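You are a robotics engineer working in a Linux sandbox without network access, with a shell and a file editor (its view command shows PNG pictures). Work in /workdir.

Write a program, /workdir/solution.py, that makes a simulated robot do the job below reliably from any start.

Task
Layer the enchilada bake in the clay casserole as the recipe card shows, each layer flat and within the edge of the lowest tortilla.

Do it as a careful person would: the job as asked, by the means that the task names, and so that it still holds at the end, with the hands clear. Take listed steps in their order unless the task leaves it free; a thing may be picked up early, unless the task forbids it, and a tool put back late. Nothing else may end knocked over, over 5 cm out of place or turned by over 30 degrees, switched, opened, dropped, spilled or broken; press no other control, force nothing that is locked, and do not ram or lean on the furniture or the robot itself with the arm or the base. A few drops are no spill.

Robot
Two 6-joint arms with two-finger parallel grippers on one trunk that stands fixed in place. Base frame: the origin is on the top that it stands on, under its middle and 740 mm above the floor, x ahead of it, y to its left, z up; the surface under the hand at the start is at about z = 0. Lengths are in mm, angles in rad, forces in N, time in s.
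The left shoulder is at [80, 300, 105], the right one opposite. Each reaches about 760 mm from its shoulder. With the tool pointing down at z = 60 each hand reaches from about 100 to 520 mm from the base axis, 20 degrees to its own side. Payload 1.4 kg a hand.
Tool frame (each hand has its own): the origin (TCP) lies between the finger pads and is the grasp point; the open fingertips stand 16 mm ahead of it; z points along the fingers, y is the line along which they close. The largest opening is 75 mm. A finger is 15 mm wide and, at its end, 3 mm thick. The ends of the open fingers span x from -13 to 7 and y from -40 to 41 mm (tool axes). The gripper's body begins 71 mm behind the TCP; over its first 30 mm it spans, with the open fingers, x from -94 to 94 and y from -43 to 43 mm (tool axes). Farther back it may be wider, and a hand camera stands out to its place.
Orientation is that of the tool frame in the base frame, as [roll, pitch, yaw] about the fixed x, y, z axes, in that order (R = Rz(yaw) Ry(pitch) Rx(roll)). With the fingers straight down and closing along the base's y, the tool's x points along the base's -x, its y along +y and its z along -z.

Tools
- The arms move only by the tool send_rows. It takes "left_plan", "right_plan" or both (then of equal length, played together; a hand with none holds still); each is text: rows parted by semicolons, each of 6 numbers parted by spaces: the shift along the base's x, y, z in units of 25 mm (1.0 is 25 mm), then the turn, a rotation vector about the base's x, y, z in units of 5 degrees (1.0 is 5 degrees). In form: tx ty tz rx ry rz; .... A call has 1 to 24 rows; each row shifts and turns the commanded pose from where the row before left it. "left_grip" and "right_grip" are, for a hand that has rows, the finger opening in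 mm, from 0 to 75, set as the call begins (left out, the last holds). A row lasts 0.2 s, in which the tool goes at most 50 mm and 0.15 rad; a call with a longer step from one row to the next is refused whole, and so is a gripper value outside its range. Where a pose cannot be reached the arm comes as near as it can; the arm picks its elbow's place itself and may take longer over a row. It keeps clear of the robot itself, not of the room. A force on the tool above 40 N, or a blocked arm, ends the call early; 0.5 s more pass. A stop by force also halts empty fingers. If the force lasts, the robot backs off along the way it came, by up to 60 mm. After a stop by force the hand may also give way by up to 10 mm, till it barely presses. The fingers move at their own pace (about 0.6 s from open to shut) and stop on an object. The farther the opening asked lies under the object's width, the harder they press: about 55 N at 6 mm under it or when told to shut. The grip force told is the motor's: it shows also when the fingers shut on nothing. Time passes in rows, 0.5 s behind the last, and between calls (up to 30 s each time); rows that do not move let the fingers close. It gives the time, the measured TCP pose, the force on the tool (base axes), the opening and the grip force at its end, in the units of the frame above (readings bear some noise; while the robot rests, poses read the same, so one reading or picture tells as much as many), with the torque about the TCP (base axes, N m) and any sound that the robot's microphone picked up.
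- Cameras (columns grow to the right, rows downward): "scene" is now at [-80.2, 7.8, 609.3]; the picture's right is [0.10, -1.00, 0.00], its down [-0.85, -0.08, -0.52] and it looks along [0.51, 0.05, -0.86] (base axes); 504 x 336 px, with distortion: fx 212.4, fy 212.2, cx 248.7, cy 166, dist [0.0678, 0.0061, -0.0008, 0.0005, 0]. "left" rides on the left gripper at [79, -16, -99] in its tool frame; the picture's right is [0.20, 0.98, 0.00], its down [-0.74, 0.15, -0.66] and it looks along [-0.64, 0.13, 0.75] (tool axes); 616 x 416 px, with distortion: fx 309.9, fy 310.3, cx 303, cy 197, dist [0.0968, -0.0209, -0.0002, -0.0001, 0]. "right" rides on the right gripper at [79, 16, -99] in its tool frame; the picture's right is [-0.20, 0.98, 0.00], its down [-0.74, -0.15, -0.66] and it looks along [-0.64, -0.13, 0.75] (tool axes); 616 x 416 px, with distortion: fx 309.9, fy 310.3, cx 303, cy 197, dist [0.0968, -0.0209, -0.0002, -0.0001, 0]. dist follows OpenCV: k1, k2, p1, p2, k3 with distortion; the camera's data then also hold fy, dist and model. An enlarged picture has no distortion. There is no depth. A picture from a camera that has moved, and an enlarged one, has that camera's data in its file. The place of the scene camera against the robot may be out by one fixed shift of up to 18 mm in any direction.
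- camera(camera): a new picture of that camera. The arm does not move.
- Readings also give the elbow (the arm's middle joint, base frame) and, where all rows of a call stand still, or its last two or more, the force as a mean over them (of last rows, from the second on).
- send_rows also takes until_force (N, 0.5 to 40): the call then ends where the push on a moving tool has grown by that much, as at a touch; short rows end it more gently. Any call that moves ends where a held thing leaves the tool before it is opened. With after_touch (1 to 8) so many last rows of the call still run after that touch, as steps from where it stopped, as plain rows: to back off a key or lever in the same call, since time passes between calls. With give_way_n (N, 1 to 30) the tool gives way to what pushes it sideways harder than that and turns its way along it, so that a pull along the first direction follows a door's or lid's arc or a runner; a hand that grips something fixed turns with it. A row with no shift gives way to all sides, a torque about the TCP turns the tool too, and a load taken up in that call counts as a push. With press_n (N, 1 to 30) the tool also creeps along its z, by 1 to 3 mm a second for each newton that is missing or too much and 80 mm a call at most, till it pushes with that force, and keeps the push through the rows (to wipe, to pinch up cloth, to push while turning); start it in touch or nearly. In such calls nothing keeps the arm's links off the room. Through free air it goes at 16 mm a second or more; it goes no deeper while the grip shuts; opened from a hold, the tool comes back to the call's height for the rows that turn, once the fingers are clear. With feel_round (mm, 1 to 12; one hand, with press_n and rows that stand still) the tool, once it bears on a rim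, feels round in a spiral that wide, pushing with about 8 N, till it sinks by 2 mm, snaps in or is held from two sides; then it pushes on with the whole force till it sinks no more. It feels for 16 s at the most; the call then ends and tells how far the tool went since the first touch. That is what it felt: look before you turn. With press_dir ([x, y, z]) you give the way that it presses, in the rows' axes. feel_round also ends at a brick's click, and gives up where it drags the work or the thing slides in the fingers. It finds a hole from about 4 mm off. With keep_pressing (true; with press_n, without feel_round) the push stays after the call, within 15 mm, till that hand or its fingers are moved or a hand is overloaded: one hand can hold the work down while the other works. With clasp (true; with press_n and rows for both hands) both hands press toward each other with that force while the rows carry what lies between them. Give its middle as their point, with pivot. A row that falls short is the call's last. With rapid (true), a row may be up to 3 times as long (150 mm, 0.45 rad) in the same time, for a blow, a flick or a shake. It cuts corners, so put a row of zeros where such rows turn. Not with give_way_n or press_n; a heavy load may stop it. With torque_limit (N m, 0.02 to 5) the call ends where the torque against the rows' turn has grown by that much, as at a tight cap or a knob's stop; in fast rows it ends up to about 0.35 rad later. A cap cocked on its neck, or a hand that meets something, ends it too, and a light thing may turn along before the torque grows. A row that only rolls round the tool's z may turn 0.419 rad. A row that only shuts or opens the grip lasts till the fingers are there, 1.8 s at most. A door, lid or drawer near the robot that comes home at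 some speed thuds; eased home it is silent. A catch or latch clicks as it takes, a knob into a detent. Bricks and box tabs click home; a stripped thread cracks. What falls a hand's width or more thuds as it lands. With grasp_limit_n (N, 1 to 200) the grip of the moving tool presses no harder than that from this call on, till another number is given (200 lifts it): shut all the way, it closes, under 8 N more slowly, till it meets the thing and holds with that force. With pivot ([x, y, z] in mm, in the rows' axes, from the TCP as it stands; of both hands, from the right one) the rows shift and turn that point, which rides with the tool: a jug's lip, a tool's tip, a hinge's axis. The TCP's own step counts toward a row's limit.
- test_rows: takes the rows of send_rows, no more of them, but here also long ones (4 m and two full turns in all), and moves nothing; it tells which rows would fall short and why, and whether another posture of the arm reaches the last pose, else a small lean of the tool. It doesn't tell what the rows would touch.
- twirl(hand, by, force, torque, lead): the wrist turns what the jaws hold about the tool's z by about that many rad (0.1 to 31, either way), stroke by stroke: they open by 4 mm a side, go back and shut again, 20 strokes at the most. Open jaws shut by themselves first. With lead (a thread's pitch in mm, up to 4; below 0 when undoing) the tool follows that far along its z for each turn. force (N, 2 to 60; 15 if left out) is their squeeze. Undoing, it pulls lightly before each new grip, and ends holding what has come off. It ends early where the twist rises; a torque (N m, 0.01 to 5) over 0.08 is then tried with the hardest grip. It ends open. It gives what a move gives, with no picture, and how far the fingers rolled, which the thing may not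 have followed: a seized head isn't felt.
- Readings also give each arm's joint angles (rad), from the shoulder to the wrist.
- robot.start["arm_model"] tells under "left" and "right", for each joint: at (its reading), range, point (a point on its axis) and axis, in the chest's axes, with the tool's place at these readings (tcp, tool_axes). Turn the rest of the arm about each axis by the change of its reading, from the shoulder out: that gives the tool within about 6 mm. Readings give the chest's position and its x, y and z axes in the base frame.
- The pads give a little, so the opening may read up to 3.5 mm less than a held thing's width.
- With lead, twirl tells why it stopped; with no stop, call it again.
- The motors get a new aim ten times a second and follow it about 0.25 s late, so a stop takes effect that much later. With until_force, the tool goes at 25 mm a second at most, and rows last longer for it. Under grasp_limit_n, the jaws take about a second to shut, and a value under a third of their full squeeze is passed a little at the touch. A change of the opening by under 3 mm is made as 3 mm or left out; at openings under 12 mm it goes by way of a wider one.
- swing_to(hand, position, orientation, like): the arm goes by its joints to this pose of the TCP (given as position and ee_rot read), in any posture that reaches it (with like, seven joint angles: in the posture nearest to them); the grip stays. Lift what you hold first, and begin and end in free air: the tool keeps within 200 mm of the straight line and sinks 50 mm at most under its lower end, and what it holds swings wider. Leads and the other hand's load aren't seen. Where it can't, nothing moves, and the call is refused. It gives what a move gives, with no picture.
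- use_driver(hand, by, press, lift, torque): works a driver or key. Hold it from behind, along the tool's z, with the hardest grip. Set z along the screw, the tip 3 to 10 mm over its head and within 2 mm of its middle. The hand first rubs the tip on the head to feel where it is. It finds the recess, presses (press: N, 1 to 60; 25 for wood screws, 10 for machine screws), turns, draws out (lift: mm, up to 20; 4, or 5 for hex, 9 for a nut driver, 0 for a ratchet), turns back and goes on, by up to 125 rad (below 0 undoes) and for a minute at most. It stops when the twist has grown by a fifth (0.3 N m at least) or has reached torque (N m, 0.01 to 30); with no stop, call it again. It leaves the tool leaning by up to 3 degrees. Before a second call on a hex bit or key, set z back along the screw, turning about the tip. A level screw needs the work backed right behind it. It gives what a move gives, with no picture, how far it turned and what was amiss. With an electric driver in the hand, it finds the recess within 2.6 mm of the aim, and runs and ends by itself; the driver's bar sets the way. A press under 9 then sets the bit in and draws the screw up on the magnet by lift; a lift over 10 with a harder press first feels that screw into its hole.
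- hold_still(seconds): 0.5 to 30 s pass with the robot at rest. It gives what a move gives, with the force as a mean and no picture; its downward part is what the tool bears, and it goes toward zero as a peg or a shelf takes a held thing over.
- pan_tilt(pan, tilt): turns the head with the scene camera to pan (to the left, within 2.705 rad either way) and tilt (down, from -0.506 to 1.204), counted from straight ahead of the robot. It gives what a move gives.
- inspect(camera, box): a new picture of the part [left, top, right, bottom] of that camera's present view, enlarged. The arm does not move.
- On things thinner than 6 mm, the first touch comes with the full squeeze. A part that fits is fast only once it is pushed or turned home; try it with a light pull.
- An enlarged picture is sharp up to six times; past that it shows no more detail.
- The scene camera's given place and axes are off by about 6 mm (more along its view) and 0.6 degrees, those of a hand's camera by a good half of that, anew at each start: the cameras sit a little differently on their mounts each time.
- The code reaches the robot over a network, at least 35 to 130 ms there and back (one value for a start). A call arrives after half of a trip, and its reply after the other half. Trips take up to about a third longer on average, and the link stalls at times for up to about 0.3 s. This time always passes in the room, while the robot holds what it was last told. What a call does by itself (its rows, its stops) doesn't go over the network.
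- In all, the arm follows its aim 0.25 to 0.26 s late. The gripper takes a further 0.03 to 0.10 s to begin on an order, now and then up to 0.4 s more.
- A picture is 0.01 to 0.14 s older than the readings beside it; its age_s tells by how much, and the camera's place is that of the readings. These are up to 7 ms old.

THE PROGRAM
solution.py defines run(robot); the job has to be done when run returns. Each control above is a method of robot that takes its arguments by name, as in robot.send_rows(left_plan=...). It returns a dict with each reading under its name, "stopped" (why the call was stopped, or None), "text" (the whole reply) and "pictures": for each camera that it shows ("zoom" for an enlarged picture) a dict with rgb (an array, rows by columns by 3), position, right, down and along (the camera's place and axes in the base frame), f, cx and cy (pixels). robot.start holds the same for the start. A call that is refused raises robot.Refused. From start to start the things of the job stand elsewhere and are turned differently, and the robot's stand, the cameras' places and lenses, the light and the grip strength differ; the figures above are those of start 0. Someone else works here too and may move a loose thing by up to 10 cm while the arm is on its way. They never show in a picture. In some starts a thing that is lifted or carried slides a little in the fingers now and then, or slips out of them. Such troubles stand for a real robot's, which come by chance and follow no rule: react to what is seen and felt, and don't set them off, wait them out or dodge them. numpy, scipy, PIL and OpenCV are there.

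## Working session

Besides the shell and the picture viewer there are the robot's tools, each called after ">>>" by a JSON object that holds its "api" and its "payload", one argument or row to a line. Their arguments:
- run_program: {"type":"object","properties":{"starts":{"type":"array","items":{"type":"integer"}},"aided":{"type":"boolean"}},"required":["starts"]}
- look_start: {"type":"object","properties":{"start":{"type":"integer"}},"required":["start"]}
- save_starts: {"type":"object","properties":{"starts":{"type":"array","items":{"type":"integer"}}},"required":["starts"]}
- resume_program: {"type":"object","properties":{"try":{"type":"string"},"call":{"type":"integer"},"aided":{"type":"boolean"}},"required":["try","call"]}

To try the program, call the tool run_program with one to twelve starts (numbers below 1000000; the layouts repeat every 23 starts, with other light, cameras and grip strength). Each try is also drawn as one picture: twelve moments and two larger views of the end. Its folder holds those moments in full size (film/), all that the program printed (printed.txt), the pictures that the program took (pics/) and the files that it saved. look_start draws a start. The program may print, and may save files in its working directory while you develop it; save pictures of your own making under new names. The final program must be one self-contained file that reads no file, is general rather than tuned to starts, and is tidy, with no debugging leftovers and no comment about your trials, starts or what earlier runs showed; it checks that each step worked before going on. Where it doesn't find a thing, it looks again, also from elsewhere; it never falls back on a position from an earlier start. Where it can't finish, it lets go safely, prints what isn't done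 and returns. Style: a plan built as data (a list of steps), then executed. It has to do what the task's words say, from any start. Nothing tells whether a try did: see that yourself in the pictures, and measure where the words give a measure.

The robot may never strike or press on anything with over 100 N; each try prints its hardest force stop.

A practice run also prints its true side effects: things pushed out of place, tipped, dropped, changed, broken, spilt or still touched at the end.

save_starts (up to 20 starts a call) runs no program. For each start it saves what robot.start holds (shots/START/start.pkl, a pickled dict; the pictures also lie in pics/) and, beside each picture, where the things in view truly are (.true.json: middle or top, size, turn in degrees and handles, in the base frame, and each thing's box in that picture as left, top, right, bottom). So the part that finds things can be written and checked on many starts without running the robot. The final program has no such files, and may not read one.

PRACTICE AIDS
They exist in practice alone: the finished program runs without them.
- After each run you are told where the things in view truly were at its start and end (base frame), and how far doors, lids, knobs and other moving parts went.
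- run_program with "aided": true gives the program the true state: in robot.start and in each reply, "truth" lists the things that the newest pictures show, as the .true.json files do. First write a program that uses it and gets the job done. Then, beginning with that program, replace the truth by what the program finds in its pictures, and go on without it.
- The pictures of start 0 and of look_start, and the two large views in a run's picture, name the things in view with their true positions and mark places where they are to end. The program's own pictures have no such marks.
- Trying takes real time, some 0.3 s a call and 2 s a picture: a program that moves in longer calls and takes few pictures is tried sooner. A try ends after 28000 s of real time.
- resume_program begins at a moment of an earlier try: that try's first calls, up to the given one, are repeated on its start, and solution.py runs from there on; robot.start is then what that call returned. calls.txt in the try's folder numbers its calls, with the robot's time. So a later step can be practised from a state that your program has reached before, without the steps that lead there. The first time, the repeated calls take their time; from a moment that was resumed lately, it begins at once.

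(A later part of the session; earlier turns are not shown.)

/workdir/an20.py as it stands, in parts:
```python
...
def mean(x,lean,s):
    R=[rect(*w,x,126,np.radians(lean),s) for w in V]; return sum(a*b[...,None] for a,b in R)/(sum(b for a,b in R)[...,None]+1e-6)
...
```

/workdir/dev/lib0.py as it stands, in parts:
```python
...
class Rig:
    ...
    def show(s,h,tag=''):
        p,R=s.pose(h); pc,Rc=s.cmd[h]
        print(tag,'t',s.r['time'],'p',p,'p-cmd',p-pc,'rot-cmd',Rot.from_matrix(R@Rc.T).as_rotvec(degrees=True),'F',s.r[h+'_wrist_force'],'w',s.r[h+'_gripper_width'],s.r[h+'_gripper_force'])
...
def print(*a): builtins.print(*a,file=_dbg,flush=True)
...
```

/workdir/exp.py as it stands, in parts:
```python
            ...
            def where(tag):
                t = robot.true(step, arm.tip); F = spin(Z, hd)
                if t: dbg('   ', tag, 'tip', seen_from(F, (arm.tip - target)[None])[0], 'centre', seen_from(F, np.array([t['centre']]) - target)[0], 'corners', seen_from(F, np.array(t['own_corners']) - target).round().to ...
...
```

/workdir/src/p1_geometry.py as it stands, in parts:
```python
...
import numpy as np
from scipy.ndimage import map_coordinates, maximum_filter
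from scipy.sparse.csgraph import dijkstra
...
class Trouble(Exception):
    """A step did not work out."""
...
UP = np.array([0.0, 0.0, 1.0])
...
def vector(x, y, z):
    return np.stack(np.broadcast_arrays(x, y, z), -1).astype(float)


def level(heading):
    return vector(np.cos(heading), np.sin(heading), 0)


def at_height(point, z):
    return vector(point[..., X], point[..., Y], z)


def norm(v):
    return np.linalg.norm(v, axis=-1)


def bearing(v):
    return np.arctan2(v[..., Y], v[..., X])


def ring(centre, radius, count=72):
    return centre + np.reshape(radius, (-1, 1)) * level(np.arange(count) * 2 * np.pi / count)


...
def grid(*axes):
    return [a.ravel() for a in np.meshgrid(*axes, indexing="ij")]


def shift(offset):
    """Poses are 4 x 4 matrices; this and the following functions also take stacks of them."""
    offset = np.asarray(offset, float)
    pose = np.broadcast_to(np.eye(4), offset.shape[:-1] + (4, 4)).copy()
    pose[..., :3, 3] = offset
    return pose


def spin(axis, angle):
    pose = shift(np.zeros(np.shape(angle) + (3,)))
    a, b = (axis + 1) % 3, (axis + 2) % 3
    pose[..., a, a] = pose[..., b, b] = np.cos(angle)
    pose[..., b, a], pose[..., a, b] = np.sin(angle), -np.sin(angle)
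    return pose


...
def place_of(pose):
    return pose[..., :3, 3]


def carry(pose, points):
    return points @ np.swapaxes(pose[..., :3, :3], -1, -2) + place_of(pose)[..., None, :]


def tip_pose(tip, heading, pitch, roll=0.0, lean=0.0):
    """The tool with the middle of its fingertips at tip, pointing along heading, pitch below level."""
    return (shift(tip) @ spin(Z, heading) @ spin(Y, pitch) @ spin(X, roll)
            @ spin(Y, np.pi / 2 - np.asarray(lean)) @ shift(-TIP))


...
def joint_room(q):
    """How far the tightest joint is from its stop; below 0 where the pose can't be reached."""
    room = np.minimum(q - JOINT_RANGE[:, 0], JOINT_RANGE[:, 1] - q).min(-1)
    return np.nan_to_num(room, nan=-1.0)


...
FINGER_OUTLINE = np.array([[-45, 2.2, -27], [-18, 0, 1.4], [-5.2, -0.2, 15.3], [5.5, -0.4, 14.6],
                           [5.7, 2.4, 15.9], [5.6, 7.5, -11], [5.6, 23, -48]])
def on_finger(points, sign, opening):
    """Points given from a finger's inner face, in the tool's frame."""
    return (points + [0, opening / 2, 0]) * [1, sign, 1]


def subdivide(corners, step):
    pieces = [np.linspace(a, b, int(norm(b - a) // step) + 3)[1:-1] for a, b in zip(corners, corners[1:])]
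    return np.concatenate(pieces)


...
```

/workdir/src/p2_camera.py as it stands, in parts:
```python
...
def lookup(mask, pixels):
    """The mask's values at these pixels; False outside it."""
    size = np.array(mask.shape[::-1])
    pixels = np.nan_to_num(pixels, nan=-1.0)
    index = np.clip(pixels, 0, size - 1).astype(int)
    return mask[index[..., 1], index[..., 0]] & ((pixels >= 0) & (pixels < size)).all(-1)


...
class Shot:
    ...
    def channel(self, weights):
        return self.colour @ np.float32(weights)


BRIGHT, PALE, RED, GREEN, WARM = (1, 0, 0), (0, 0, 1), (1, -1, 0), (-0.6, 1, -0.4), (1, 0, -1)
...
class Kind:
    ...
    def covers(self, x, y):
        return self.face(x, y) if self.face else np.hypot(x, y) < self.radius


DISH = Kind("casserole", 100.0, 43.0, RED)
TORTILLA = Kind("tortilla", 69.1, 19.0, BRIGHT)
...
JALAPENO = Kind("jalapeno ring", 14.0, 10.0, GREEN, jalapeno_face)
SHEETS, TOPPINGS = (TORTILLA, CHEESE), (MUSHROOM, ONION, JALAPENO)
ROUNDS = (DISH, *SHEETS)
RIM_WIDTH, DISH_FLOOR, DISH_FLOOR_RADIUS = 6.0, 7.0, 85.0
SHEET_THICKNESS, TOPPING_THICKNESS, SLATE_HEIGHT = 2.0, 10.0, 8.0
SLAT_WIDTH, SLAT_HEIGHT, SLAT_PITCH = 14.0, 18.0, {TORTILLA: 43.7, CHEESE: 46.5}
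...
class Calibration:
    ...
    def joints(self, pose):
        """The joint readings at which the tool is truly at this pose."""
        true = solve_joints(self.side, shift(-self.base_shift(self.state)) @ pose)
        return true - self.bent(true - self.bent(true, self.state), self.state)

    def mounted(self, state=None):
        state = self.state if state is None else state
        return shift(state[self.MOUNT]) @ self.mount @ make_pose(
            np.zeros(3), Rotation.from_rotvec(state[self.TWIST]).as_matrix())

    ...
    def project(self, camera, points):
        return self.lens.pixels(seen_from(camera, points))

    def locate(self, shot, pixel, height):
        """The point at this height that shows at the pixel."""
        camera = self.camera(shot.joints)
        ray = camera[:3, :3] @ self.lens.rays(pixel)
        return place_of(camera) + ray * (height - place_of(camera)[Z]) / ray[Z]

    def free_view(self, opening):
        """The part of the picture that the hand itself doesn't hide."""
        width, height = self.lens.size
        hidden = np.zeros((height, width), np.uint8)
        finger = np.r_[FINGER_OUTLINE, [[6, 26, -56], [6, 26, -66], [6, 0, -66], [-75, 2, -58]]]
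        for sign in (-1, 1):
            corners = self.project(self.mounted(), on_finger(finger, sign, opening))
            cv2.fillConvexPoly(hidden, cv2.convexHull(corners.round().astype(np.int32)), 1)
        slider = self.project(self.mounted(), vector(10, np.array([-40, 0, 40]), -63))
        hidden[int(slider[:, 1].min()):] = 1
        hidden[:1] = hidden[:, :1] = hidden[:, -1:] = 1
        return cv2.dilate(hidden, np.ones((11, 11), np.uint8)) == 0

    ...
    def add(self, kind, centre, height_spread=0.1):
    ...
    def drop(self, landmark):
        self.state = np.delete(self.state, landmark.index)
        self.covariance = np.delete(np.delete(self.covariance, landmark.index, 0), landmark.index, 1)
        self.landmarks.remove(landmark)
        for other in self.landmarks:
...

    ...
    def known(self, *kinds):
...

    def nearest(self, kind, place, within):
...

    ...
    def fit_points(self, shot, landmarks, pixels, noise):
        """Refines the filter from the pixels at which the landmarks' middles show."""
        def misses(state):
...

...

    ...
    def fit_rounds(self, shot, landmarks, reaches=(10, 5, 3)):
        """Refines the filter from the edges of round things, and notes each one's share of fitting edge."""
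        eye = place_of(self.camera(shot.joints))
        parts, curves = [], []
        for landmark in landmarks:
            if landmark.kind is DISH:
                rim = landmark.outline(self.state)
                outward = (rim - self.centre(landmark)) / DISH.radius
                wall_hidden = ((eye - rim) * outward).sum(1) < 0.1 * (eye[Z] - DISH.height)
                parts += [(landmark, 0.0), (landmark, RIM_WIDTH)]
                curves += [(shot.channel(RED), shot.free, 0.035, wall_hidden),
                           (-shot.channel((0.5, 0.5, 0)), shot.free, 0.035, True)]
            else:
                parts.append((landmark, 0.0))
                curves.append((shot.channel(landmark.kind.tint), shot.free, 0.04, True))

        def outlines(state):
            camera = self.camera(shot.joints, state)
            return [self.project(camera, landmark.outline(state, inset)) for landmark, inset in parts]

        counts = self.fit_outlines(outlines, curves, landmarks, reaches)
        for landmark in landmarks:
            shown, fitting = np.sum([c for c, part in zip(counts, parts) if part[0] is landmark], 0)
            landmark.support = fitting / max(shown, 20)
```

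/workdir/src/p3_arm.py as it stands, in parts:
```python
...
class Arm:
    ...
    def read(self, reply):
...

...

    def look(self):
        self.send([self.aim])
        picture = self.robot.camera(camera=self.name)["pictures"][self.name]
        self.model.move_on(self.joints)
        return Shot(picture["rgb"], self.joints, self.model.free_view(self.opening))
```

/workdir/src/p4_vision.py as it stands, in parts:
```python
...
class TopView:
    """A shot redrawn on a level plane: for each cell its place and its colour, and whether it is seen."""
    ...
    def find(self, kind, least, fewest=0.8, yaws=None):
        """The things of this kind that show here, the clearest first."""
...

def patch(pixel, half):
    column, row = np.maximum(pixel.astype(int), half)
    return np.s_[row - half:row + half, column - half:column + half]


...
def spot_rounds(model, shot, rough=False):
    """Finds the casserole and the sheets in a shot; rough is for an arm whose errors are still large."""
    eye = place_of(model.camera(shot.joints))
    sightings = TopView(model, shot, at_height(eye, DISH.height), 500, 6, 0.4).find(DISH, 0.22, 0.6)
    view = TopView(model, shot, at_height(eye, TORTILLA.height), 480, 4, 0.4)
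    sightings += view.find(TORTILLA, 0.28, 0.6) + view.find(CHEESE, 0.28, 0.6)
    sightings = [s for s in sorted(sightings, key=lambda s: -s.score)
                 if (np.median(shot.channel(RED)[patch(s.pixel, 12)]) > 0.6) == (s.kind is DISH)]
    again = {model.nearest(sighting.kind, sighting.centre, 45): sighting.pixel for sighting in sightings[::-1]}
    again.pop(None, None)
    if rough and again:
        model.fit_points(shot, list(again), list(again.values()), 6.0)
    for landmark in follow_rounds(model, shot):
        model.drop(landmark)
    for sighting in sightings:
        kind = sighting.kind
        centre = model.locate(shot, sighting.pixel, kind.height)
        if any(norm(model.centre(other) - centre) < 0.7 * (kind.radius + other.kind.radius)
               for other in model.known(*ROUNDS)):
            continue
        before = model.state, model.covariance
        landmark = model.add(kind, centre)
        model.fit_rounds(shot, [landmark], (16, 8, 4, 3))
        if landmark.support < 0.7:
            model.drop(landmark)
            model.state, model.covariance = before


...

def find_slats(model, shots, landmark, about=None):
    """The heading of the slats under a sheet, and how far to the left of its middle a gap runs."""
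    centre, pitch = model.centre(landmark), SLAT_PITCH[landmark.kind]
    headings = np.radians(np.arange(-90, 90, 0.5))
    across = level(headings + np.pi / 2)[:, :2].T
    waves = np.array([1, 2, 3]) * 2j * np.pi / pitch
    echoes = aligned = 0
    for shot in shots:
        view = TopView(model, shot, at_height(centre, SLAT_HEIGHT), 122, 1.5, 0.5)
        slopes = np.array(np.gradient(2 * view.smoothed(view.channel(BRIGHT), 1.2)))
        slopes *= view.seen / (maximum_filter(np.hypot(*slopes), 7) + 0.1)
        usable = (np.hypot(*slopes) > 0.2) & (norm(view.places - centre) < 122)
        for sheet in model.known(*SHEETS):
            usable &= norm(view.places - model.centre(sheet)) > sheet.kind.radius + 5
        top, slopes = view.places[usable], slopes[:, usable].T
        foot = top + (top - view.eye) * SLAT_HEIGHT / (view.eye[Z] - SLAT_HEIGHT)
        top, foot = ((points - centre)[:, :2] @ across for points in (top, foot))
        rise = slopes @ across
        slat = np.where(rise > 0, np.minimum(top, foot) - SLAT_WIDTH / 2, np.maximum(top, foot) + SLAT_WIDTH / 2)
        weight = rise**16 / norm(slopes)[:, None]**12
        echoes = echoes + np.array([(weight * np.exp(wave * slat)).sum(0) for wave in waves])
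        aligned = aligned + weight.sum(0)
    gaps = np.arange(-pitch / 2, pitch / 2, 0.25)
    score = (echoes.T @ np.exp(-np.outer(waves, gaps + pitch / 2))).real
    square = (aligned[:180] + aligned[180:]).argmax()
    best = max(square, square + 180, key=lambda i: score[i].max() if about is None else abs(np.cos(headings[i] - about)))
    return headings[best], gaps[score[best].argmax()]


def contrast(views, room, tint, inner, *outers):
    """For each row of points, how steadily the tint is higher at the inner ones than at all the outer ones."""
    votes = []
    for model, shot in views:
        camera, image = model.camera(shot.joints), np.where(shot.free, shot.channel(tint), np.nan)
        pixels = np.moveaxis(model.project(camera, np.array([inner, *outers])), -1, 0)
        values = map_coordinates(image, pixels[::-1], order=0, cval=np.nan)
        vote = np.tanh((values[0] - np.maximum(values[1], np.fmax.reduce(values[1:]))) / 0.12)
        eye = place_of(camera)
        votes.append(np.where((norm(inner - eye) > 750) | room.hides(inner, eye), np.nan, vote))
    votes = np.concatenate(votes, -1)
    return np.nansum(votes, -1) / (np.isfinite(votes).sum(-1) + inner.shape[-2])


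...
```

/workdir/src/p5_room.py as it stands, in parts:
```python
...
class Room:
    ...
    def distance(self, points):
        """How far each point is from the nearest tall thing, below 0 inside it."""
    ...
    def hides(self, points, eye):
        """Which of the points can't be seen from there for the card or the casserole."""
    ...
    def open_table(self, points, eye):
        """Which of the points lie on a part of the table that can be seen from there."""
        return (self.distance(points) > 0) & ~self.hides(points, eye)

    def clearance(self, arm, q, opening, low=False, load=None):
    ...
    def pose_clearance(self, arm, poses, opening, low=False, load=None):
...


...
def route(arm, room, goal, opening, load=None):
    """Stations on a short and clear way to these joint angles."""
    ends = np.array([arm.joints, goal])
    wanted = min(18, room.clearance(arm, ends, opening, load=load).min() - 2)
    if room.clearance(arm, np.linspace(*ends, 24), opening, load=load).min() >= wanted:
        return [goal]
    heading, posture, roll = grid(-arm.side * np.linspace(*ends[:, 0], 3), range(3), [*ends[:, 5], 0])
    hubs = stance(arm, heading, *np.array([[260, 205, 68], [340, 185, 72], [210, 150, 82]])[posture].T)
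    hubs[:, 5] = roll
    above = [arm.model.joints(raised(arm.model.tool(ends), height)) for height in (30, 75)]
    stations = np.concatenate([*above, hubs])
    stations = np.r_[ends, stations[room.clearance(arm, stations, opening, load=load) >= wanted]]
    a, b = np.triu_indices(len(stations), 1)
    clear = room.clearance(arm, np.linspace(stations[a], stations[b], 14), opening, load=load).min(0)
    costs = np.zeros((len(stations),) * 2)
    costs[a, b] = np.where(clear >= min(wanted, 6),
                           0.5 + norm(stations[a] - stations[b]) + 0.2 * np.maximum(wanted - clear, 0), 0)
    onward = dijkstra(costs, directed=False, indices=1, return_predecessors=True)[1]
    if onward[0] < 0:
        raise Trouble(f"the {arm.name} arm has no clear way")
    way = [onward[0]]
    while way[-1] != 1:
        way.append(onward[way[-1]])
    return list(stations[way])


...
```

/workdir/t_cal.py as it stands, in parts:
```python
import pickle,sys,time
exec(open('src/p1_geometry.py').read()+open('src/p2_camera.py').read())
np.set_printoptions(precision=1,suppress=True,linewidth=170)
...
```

View /workdir/tmp/m.png

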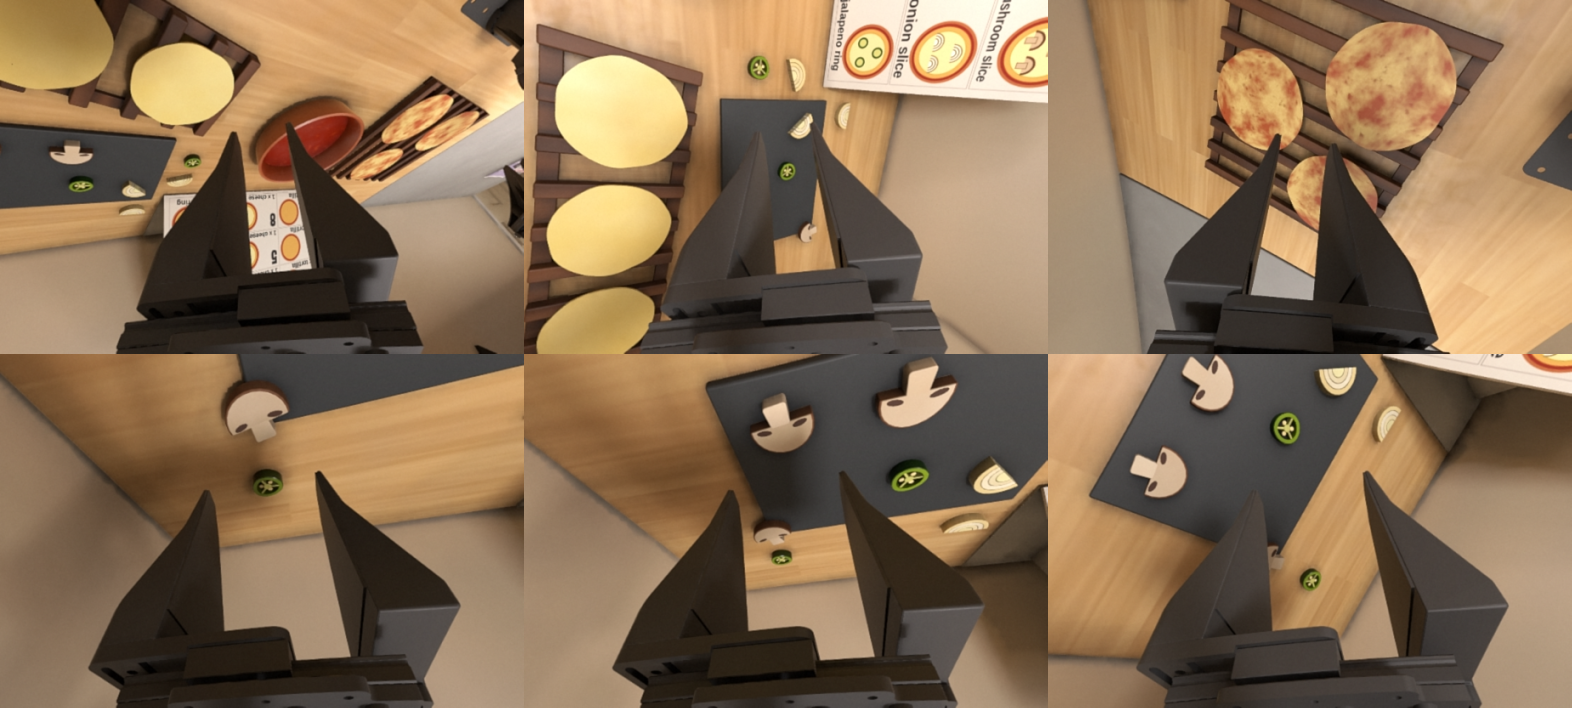

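```bash
cd /workdir && cp -r src old/src_ctx4 && python3 - <<'EOF'
import re
p='src/p4_vision.py'; s=open(p).read()
a=s.index('def patch(pixel, half):'); b=s.index('def find_slats(')
new='''def tints_at(model, shot, tint, points):
    """The tint in which a shot shows these points; NaN where it doesn't show them."""
    pixels = np.moveaxis(model.project(model.camera(shot.joints), points), -1, 0)
    return map_coordinates(np.where(shot.free, shot.channel(tint), np.nan), pixels[::-1], order=0, cval=np.nan)


def ring_tint(model, shot, tint, centre, radius, percentile=50):
    values = tints_at(model, shot, tint, ring(centre, radius, 36))
    return np.nanpercentile(values, percentile) if np.isfinite(values).any() else np.nan


def share_shown(model, shot, landmark, flattest=0.4):
    """How much of a landmark's outline the shot should show."""
    camera, outline = model.camera(shot.joints), landmark.outline(model.state)
    rays = place_of(camera) - outline
    return (lookup(shot.free, model.project(camera, outline)) & (rays[:, Z] > flattest * norm(rays))).mean()


def follow_rounds(model, shot):
    """Fits the round things that should be in view; gives those that turn out not to be there."""
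    shares = {landmark: share_shown(model, shot, landmark) for landmark in model.known(*ROUNDS)}
    shown = [landmark for landmark in shares if shares[landmark] > 0.2]
    before = model.state, model.covariance
    model.fit_rounds(shot, shown)
    missed = [landmark for landmark in shown if landmark.support < 0.35]
    if missed:
        model.state, model.covariance = before
        model.fit_rounds(shot, [landmark for landmark in shown if landmark not in missed])
    return [landmark for landmark in missed if shares[landmark] > 0.5]


def sight_rounds(model, shot):
    """The casserole and the sheets that a shot shows, the clearest first."""
    eye = place_of(model.camera(shot.joints))
    high = TopView(model, shot, at_height(eye, DISH.height), 500, 6, 0.4)
    low = TopView(model, shot, at_height(eye, TORTILLA.height), 480, 4, 0.4)
    dishes = [s for s in high.find(DISH, 0.36, 0.6)
              if ring_tint(model, shot, RED, s.centre, DISH.radius - RIM_WIDTH / 2) > 0.44]
    sheets = [s for kind in SHEETS for s in low.find(kind, 0.28, 0.6)
              if ring_tint(model, shot, RED, s.centre, 0.8 * kind.radius) < 0.55]
    return dishes[:1] + sorted(sheets, key=lambda s: -s.score)


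def spot_rounds(model, shot, rough=False):
    """Brings the round things' landmarks up to date with a shot; rough is for an arm not yet calibrated."""
    sightings = sight_rounds(model, shot)
    again = {model.nearest(sighting.kind, sighting.centre, 45): sighting.pixel for sighting in sightings[::-1]}
    again.pop(None, None)
    if rough and again:
        model.fit_points(shot, list(again), list(again.values()), 6.0)
    for landmark in follow_rounds(model, shot):
        model.drop(landmark)
    for sighting in sightings:
        kind = sighting.kind
        centre = model.locate(shot, sighting.pixel, kind.height)
        if any(norm(model.centre(other) - centre) < 0.7 * (kind.radius + other.kind.radius)
               for other in model.known(*ROUNDS)):
            continue
        before = model.state, model.covariance
        landmark = model.add(kind, centre)
        model.fit_rounds(shot, [landmark], (16, 8, 4, 3))
        if landmark.support < (0.55 if kind is DISH else 0.7):
            model.drop(landmark)
            model.state, model.covariance = before


def on_slate(model, shot, points):
    """For points at the slate's height: 1 where the shot shows the slate, 0 where it doesn't, NaN where unseen."""
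    warmth = tints_at(model, shot, WARM, at_height(points, SLATE_HEIGHT))
    return np.where(np.isnan(warmth), np.nan, warmth < 0.28)


def stands_out(model, shot, sighting):
    """By how much a topping's face is paler than nearly all that lies around it."""
    kind, centre = sighting.kind, sighting.centre
    return (ring_tint(model, shot, kind.tint, centre, 12 if kind is JALAPENO else 7, 60)
            - ring_tint(model, shot, kind.tint, centre, kind.radius + 8, 80))


def sight_toppings(model, shot, room, centre, half, step):
    """The toppings that a shot shows about a place, each at the height of what it lies on."""
    view = TopView(model, shot, at_height(centre, TOPPING_THICKNESS + SLATE_HEIGHT / 2), half, step, 0.45)
    view.seen &= room.open_table(view.places, view.eye)
    sightings = []
    for sighting in sorted((s for kind in TOPPINGS for s in view.find(kind, 0.3)), key=lambda s: -s.score):
        if stands_out(model, shot, sighting) > 0.04 and all(norm(s.centre - sighting.centre) > 22 for s in sightings):
            sightings.append(sighting)
    for sighting in sightings:
        around = on_slate(model, shot, ring(sighting.centre, sighting.kind.radius + 9, 24))
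        slate = np.nansum(around) / max(np.isfinite(around).sum(), 1)
        height = TOPPING_THICKNESS + np.interp(slate, [0.15, 0.45], [0, SLATE_HEIGHT])
        sighting.centre = model.locate(shot, sighting.pixel, height)
    return view, sightings


def spot_toppings(model, shot, room, centre, half, step=1.5):
    """Brings the toppings' landmarks about a place up to date with a shot; gives those that it shows."""
    view, sightings = sight_toppings(model, shot, room, centre, half, step)
    again = {model.nearest(sighting.kind, sighting.centre, 24): sighting for sighting in sightings[::-1]}
    again.pop(None, None)
    for landmark in model.known(*TOPPINGS):
        cells = (landmark.outline(model.state) - view.places[0, 0])[:, 1::-1] / step
        if landmark not in again and lookup(view.seen, cells).all():
            model.drop(landmark)
        elif landmark in again and abs(again[landmark].centre - model.centre(landmark))[Z] > 5:
            model.drop(landmark)
            del again[landmark]
    for sighting in sightings:
        if sighting.score > 0.42 and sighting not in again.values():
            height = sighting.centre[Z] - TOPPING_THICKNESS
            again[model.add(sighting.kind, sighting.centre, 0.7 if height in (0, SLATE_HEIGHT) else 2.5)] = sighting
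    if again:
        model.fit_points(shot, list(again), [sighting.pixel for sighting in again.values()], 1.5)
    for landmark, sighting in again.items():
        landmark.yaw, landmark.support = sighting.yaw, sighting.score
    return list(again)


'''
s=s[:a]+new+s[b:]
s=s.replace('''        camera, image = model.camera(shot.joints), np.where(shot.free, shot.channel(tint), np.nan)
        pixels = np.moveaxis(model.project(camera, np.array([inner, *outers])), -1, 0)
        values = map_coordinates(image, pixels[::-1], order=0, cval=np.nan)
''','''        values = tints_at(model, shot, tint, np.array([inner, *outers]))
''').replace("        eye = place_of(camera)\n        votes","        eye = place_of(model.camera(shot.joints))\n        votes")
open(p,'w').write(s)

p='src/p2_camera.py'; s=open(p).read()
s=s.replace('''        eye = place_of(self.camera(shot.joints))
        parts, curves = [], []
''','''        if not landmarks:
            return
        eye = place_of(self.camera(shot.joints))
        parts, curves = [], []
''')
s=s.replace('''    def free_view(self, opening):
        """The part of the picture that the hand itself doesn't hide."""''','''    def free_view(self, opening, held=None):
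        """The part of the picture that isn't hidden by the hand, or by what it holds (points in the tool's frame)."""''')
s=s.replace('''        for sign in (-1, 1):
            corners = self.project(self.mounted(), on_finger(finger, sign, opening))
            cv2.fill''','''        for part in [on_finger(finger, sign, opening) for sign in (-1, 1)] + ([] if held is None else [held]):
            corners = np.clip(self.project(self.mounted(), part), -5000, 5000)
            cv2.fill''')
open(p,'w').write(s)

p='src/p3_arm.py'; s=open(p).read()
s=s.replace('''    def look(self):
''','''    def look(self, held=None):
''').replace("self.model.free_view(self.opening))","self.model.free_view(self.opening, held))")
open(p,'w').write(s)

p='src/p5_room.py'; s=open(p).read()
s=s.replace('''        return (self.distance(points) > 0) & ~self.hides(points, eye)
''','''        off_racks = np.all([norm(points[..., :2] - top[:2]) > radius for top, radius in self.racks], 0)
        return (self.distance(points) > 0) & ~self.hides(points, eye) & off_racks
''')
s=s.replace('''    ends = np.array([arm.joints, goal])
''','''    if joint_room(goal) < 0:
        raise Trouble(f"the {arm.name} arm does not reach there")
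    ends = np.array([arm.joints, goal])
''')
open(p,'w').write(s)
EOF
cat > src/p6_skills.py <<'EOF'


# ------------------------------------------------------------------------------------ handling

FINGER_LEAN = np.radians(19)
SHEET_OPENING, SLIDE_UNDER = 26.0, 6.0
PAD_WIDTH, PINCH_MARGIN, PINCH_FORCE = 12.0, 9.0, 4.5
ABOVE_TOPPING, ABOVE_STACK = 45.0, 60.0


@dataclass
class Hold:
    """How the hand stands to a thing; each field may also be a row of choices.

    offset leads from the thing's middle to the fingertips: along the heading, to its left, and up.
    """
    offset: np.ndarray
    heading: np.ndarray
    pitch: np.ndarray
    roll: np.ndarray
    opening: np.ndarray

    def __getitem__(self, index):
        return Hold(*(part[index] for part in vars(self).values()))

    def turned(self, heading, pitch):
        same = np.ones_like(heading)
        return Hold(np.outer(same, self.offset), heading, pitch, same * self.roll, same * self.opening)

    def pose(self, centre, ahead=0.0, up=0.0, out=0.0):
        """The tool's pose, shifted ahead and up, and drawn back along the fingers by out."""
        offset = self.offset + vector(ahead - out * np.cos(self.pitch), 0, up + out * np.sin(self.pitch))
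        lean = FINGER_LEAN * abs(np.sin(self.roll))
        return shift(centre) @ spin(Z, self.heading) @ tip_pose(offset, 0, self.pitch, self.roll, lean)

    def above(self, centre, height):
        return self.pose(centre, -0.7 * height * np.cos(self.pitch), height)


def finger_ends(poses, opening):
    """Points on the last 30 mm of both fingers."""
    finger = np.r_[FINGER_OUTLINE[1:6], subdivide(FINGER_OUTLINE[1:6], 4), [[-18, 5, 1]]]
    return np.concatenate([carry(poses @ shift(vector(0, sign * opening / 2, 0)), on_finger(finger, sign, 0))
                           for sign in (-1, 1)], -2)


def beside(points, top, radius):
    """How far the points keep from a low round thing, for each row of them."""
    return np.maximum(norm(points[..., :2] - top[:2]) - radius, 3 * (points[..., Z] - top[Z])).min(-1)


def cheapest(holds, cost, usable, what):
    if not usable.any():
        raise Trouble(f"there is no room to {what}")
    best = np.where(usable, cost, np.inf).argmin()
    return holds[best], cost[best]


def edge_holds(model, sheet):
    """Ways to take a sheet by its edge, with one finger over it and one under it."""
    heading, aside, pitch, roll = grid(np.radians(np.arange(0, 360, 5)), np.arange(-15, 16, 3.0),
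                                       np.radians(np.arange(49, 70, 4)), [-np.pi / 2, np.pi / 2])
    spokes = sheet.outline(model.state) - model.centre(sheet)
    radius = np.interp(heading + np.pi - aside / sheet.kind.radius, bearing(spokes), norm(spokes), period=2 * np.pi)
    depth = np.minimum(10.5, SHEET_OPENING * np.cos(pitch) - 1.5)
    lower = vector((depth - 0.5) / np.tan(pitch) - 2 - np.sqrt(radius**2 - aside**2), aside, -depth)
    return Hold(lower + SHEET_OPENING / 2 * vector(np.sin(pitch), 0, np.cos(pitch)), heading, pitch, roll,
                np.full_like(pitch, SHEET_OPENING))


def room_in_rack(model, sheet, slats, holds):
    """How far the fingers keep from the slats and from the other sheets as they go in and shut."""
    centre, pitch, (heading, gap) = model.centre(sheet), SLAT_PITCH[sheet.kind], slats
    points = np.concatenate([finger_ends(holds.pose(centre, ahead), opening) for ahead, opening
                             in ((-SLIDE_UNDER, SHEET_OPENING), (0, SHEET_OPENING), (0, SHEET_THICKNESS))], -2)
    off_gap = abs(((points - centre) @ level(heading + np.pi / 2) - gap + pitch / 2) % pitch - pitch / 2)
    gaps = [np.maximum((pitch - SLAT_WIDTH) / 2 - off_gap, 3 * (points[..., Z] - SLAT_HEIGHT)).min(-1)]
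    return np.min(gaps + [beside(points, model.centre(other) + UP, other.kind.radius)
                          for other in model.known(*SHEETS) if other is not sheet], 0)


def choose_edge(arm, room, sheet, slats, stack):
    """The best way to take a sheet off its rack, among those in which it can also be laid on the stack."""
    centre = arm.model.centre(sheet)
    holds = edge_holds(arm.model, sheet)
    holds = holds[joint_room(arm.model.joints(holds.pose(centre))) > 0]
    spare = room_in_rack(arm.model, sheet, slats, holds)
    holds, spare = holds[spare > 1.5], spare[spare > 1.5]
    way = np.array([holds.pose(centre), holds.pose(centre, -SLIDE_UNDER, 20, 28)])
    clear = room.pose_clearance(arm, way, SHEET_OPENING, low=True).min(0)
    cost = (abs(holds.offset[:, Y]) / 15 + abs(np.degrees(holds.pitch) - 57) / 7
            - 0.6 * np.minimum(spare, 6) - np.minimum(clear, 25) / 8)
    for roll in np.unique(holds.roll):
        typical = Hold(vector(20 - sheet.kind.radius, 0, 9), 0, 0, roll, SHEET_OPENING)
        try:
            cost[holds.roll == roll] += choose_trailing(arm, room, sheet.kind, typical, stack)[1] / 2
        except Trouble:
            clear[holds.roll == roll] = 0
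    return cheapest(holds, cost, clear > 7, f"take the {sheet.kind.name}")[0]


def peeling(arm, room, kind, hold, centre):
    """Poses that lift a sheet off its rack, tipping the hand over no more than the wrist needs."""
    poses = []
    for part in np.linspace(0.1, 1, 8):
        pitches = hold.pitch + np.radians(np.arange(0, 70, 2))
        holds = hold.turned(np.full_like(pitches, hold.heading), pitches)
        options = holds.pose(centre, 40 * part, 2 * kind.radius * part)
        usable = room.pose_clearance(arm, options, SHEET_THICKNESS, low=True) > 6
        if not usable.any():
            break
        hold = holds[usable.argmax()]
        poses.append(options[usable.argmax()])
    return poses


def hanging(kind):
    """Points round the room that a thing takes up under the fingertips."""
    if kind in TOPPINGS:
        return ring(-6 * UP, kind.radius + 4, 8)
    return np.r_[ring((20 - kind.radius) * UP, kind.radius, 8), ring((15 - 2 * kind.radius) * UP, 30, 6)]


def trailing(kind, hold, stack):
    """Poses that bring a hanging sheet over the stack, set its far edge down and draw it out flat."""
    free = kind.radius - hold.offset[..., X]
    way = [(free - 25, free + 16 + max(DISH.height - 7 - stack[Z], 0)), (free - 10, free - 11),
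           (0.58 * free - 10, 0.62 * free - 9), (10, 11), (0, 0)]
    return np.array([hold.pose(stack, ahead, up) for ahead, up in way])


def choose_trailing(arm, room, kind, hold, stack):
    turn, pitch = grid(np.radians(np.arange(-80, 81, 8)), np.radians(np.arange(46, 75, 4)))
    holds = hold.turned(bearing(stack - arm.base) + turn, pitch)
    way = np.r_[trailing(kind, holds, stack), [holds.pose(stack, out=22), holds.pose(stack, up=50, out=30)]]
    clear = room.pose_clearance(arm, way, 12, low=True).min(0)
    cost = abs(turn) / 2 + abs(np.degrees(pitch) - 58) / 7 - np.minimum(clear, 20) / 6
    return cheapest(holds, cost, clear > 5, f"lay the {kind.name}")


def pinches(kind, turns):
    """For each turn of the heading from a topping's own x: the best place for the pads, its width, and how unsure."""
    cells = np.arange(-26, 26.1, 0.5)
    pad, best = int(PAD_WIDTH), []
    for turn in turns:
        points = vector(cells[:, None], cells[None, :], 0) @ spin(Z, turn)[:3, :3].T
        shape = kind.covers(points[..., X], points[..., Y])
        faces, touches, slants = [], [], []
        for sign in (-1, 1):
            profile = sliding_window_view(np.where(shape, sign * cells, -30).max(1), 2 * pad + 1)
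            faces.append(profile.max(1))
            touching = profile > faces[-1][:, None] - 0.8
            touches.append((touching * cells[52 - pad:53 + pad]).sum(1) / touching.sum(1))
            slants.append(np.maximum(np.gradient(faces[-1], 0.5) ** 2, 0))
        ahead, width = cells[pad:-pad], faces[0] + faces[1]
        off_middle = abs(ahead - cells @ shape.sum(1) / shape.sum())
        unsure = abs(touches[0] - touches[1]) / 8 + off_middle / 12 + np.minimum(slants[0] + slants[1], 3)
        unsure = uniform_filter1d(np.where(width > 12, unsure, 9), 13)
        i = unsure.argmin()
        near = slice(max(i - 8, 0), i + 9)
        left, right = faces[1][near].max(), faces[0][near].max()
        best.append((ahead[i], (left - right) / 2, left + right, unsure[i]))
    return np.transpose(best)


def choose_pinch(arm, room, topping, shot):
    """The best way to take a topping between the fingertips."""
    model, kind = arm.model, topping.kind
    centre, headings = model.centre(topping), np.radians(np.arange(0, 360, 5))
    which, pitch = grid(range(len(headings)), np.radians(np.arange(40, 91, 2.5)))
    ahead, aside, width, unsure = pinches(kind, headings - topping.yaw)[:, which]
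    offset = vector(ahead - 2.5 + 9 * np.cos(pitch), aside, 2 + 5.6 * np.cos(pitch) - TOPPING_THICKNESS)
    holds = Hold(offset, headings[which], pitch, 0 * pitch, width + 2 * PINCH_MARGIN)
    way = np.array([holds.pose(centre), holds.above(centre, ABOVE_TOPPING)])
    clear = room.pose_clearance(arm, way, 60, low=True).min(0)
    points = finger_ends(way[0], holds.opening)
    others = [(model.centre(other), other.kind.radius) for other in model.known(*TOPPINGS) if other is not topping]
    spare = np.min([beside(points, *other) for other in others + room.racks], 0)
    if centre[Z] < TOPPING_THICKNESS + SLATE_HEIGHT / 2:
        slate = np.nan_to_num(on_slate(model, shot, points)) * (points[..., Z] < SLATE_HEIGHT + 1)
        spare = np.minimum(spare, 8 - 2 * slate.sum(-1))
    cost = unsure + abs(np.degrees(pitch) - 72) / 15 - np.minimum(clear, 20) / 8 - np.minimum(spare, 8) / 4
    return cheapest(holds, cost, clear > 0, f"take the {kind.name}")[0]


def choose_setting(arm, room, kind, hold, spot):
    """The best way to set a topping down with its face at the spot, tilted as little as can be."""
    heading, tilt = grid(np.radians(np.arange(0, 360, 6)), np.radians(np.arange(-24, 25, 3)))
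    holds = hold.turned(heading, hold.pitch + tilt)
    holds.offset[:, Z] += 1.5 + 0.8 * kind.radius * abs(np.sin(tilt))
    way = np.array([holds.pose(spot), holds.above(spot, ABOVE_STACK / 2), holds.above(spot, ABOVE_STACK)])
    clear = room.pose_clearance(arm, way, hold.opening, low=True).min(0)
    cost = (abs(np.degrees(tilt)) / 6 - np.minimum(clear, 20) / 6
            + np.sin((heading - bearing(spot - arm.base)) / 2)**2)
    return cheapest(holds, cost, clear > 5, f"set the {kind.name} down")
EOF
sed -i 's/^from scipy.ndimage import map_coordinates, maximum_filter/from numpy.lib.stride_tricks import sliding_window_view\nfrom scipy.ndimage import map_coordinates, maximum_filter, uniform_filter1d/' src/p1_geometry.py
cat > an24.py <<'EOF'
import sys; sys.path.insert(0,'/workdir/dev')
from ds import *
import time
for k in TOPPINGS:
    t=time.time(); tt=np.arange(0,181,10); P=pinches(k,np.radians(tt)); print(k.name,time.time()-t); print(np.c_[tt,P.T].T.round(1))
EOF
python3 an24.py
```

```text
mushroom slice 0.010910272598266602
[[  0.   10.   20.   30.   40.   50.   60.   70.   80.   90.  100.  110.  120.  130.  140.  150.  160.  170.  180. ]
 [  0.    1.    0.   -0.5  -3.    6.5   4.5   3.5   2.5   2.    2.5   3.5   4.    6.5  -3.   -0.5   0.    1.    0. ]
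 [  0.2  -0.2  -0.5  -0.2   0.2   0.   -0.5  -0.8  -0.5   0.    0.5   0.8   0.5   0.   -0.2   0.2   0.5   0.2  -0.2]
 [ 34.5  35.5  36.   35.5  34.5  35.   36.   37.5  38.   38.   38.   37.5  36.   35.   34.5  35.5  36.   35.5  34.5]
 [  0.2   0.2   0.2   0.6   1.    1.2   0.8   0.5   0.3   0.2   0.3   0.5   0.8   1.2   1.    0.6   0.2   0.2   0.2]]
onion slice 0.007083415985107422
[[  0.   10.   20.   30.   40.   50.   60.   70.   80.   90.  100.  110.  120.  130.  140.  150.  160.  170.  180. ]
 [  0.   -5.   -3.   -3.5   7.    5.5   0.5   0.5  -1.5  -2.   -1.5   0.5   0.5   5.5   7.   -3.5  -3.   -5.    0. ]
 [  0.   -0.5  -1.2  -2.   -4.5  -4.5  -4.2  -3.   -1.8   0.    1.8   3.    4.2   4.5   4.5   2.    1.2   0.5   0.2]
 [ 21.   23.   25.5  28.   35.   38.   40.5  42.   43.5  43.   43.5  42.   40.5  38.   35.   28.   25.5  23.   21.5]
 [  0.2   0.7   1.1   1.4   1.9   1.4   1.    0.6   0.4   0.2   0.4   0.6   1.    1.4   1.9   1.4   1.1   0.7   0.2]]
jalapeno ring 0.006776332855224609
[[  0.   10.   20.   30.   40.   50.   60.   70.   80.   90.  100.  110.  120.  130.  140.  150.  160.  170.  180. ]
 [  0.    0.    0.    0.    0.    0.    0.    0.    0.    0.    0.    0.    0.    0.    0.    0.    0.    0.    0. ]
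 [  0.    0.    0.    0.    0.    0.    0.    0.    0.    0.    0.    0.    0.    0.    0.    0.    0.    0.    0. ]
 [ 28.   28.   28.   28.   28.   28.   28.   28.   28.   28.   28.   28.   28.   28.   28.   28.   28.   28.   28. ]
 [  0.1   0.1   0.1   0.1   0.1   0.1   0.1   0.1   0.1   0.1   0.1   0.1   0.1   0.1   0.1   0.1   0.1   0.1   0.1]]
```

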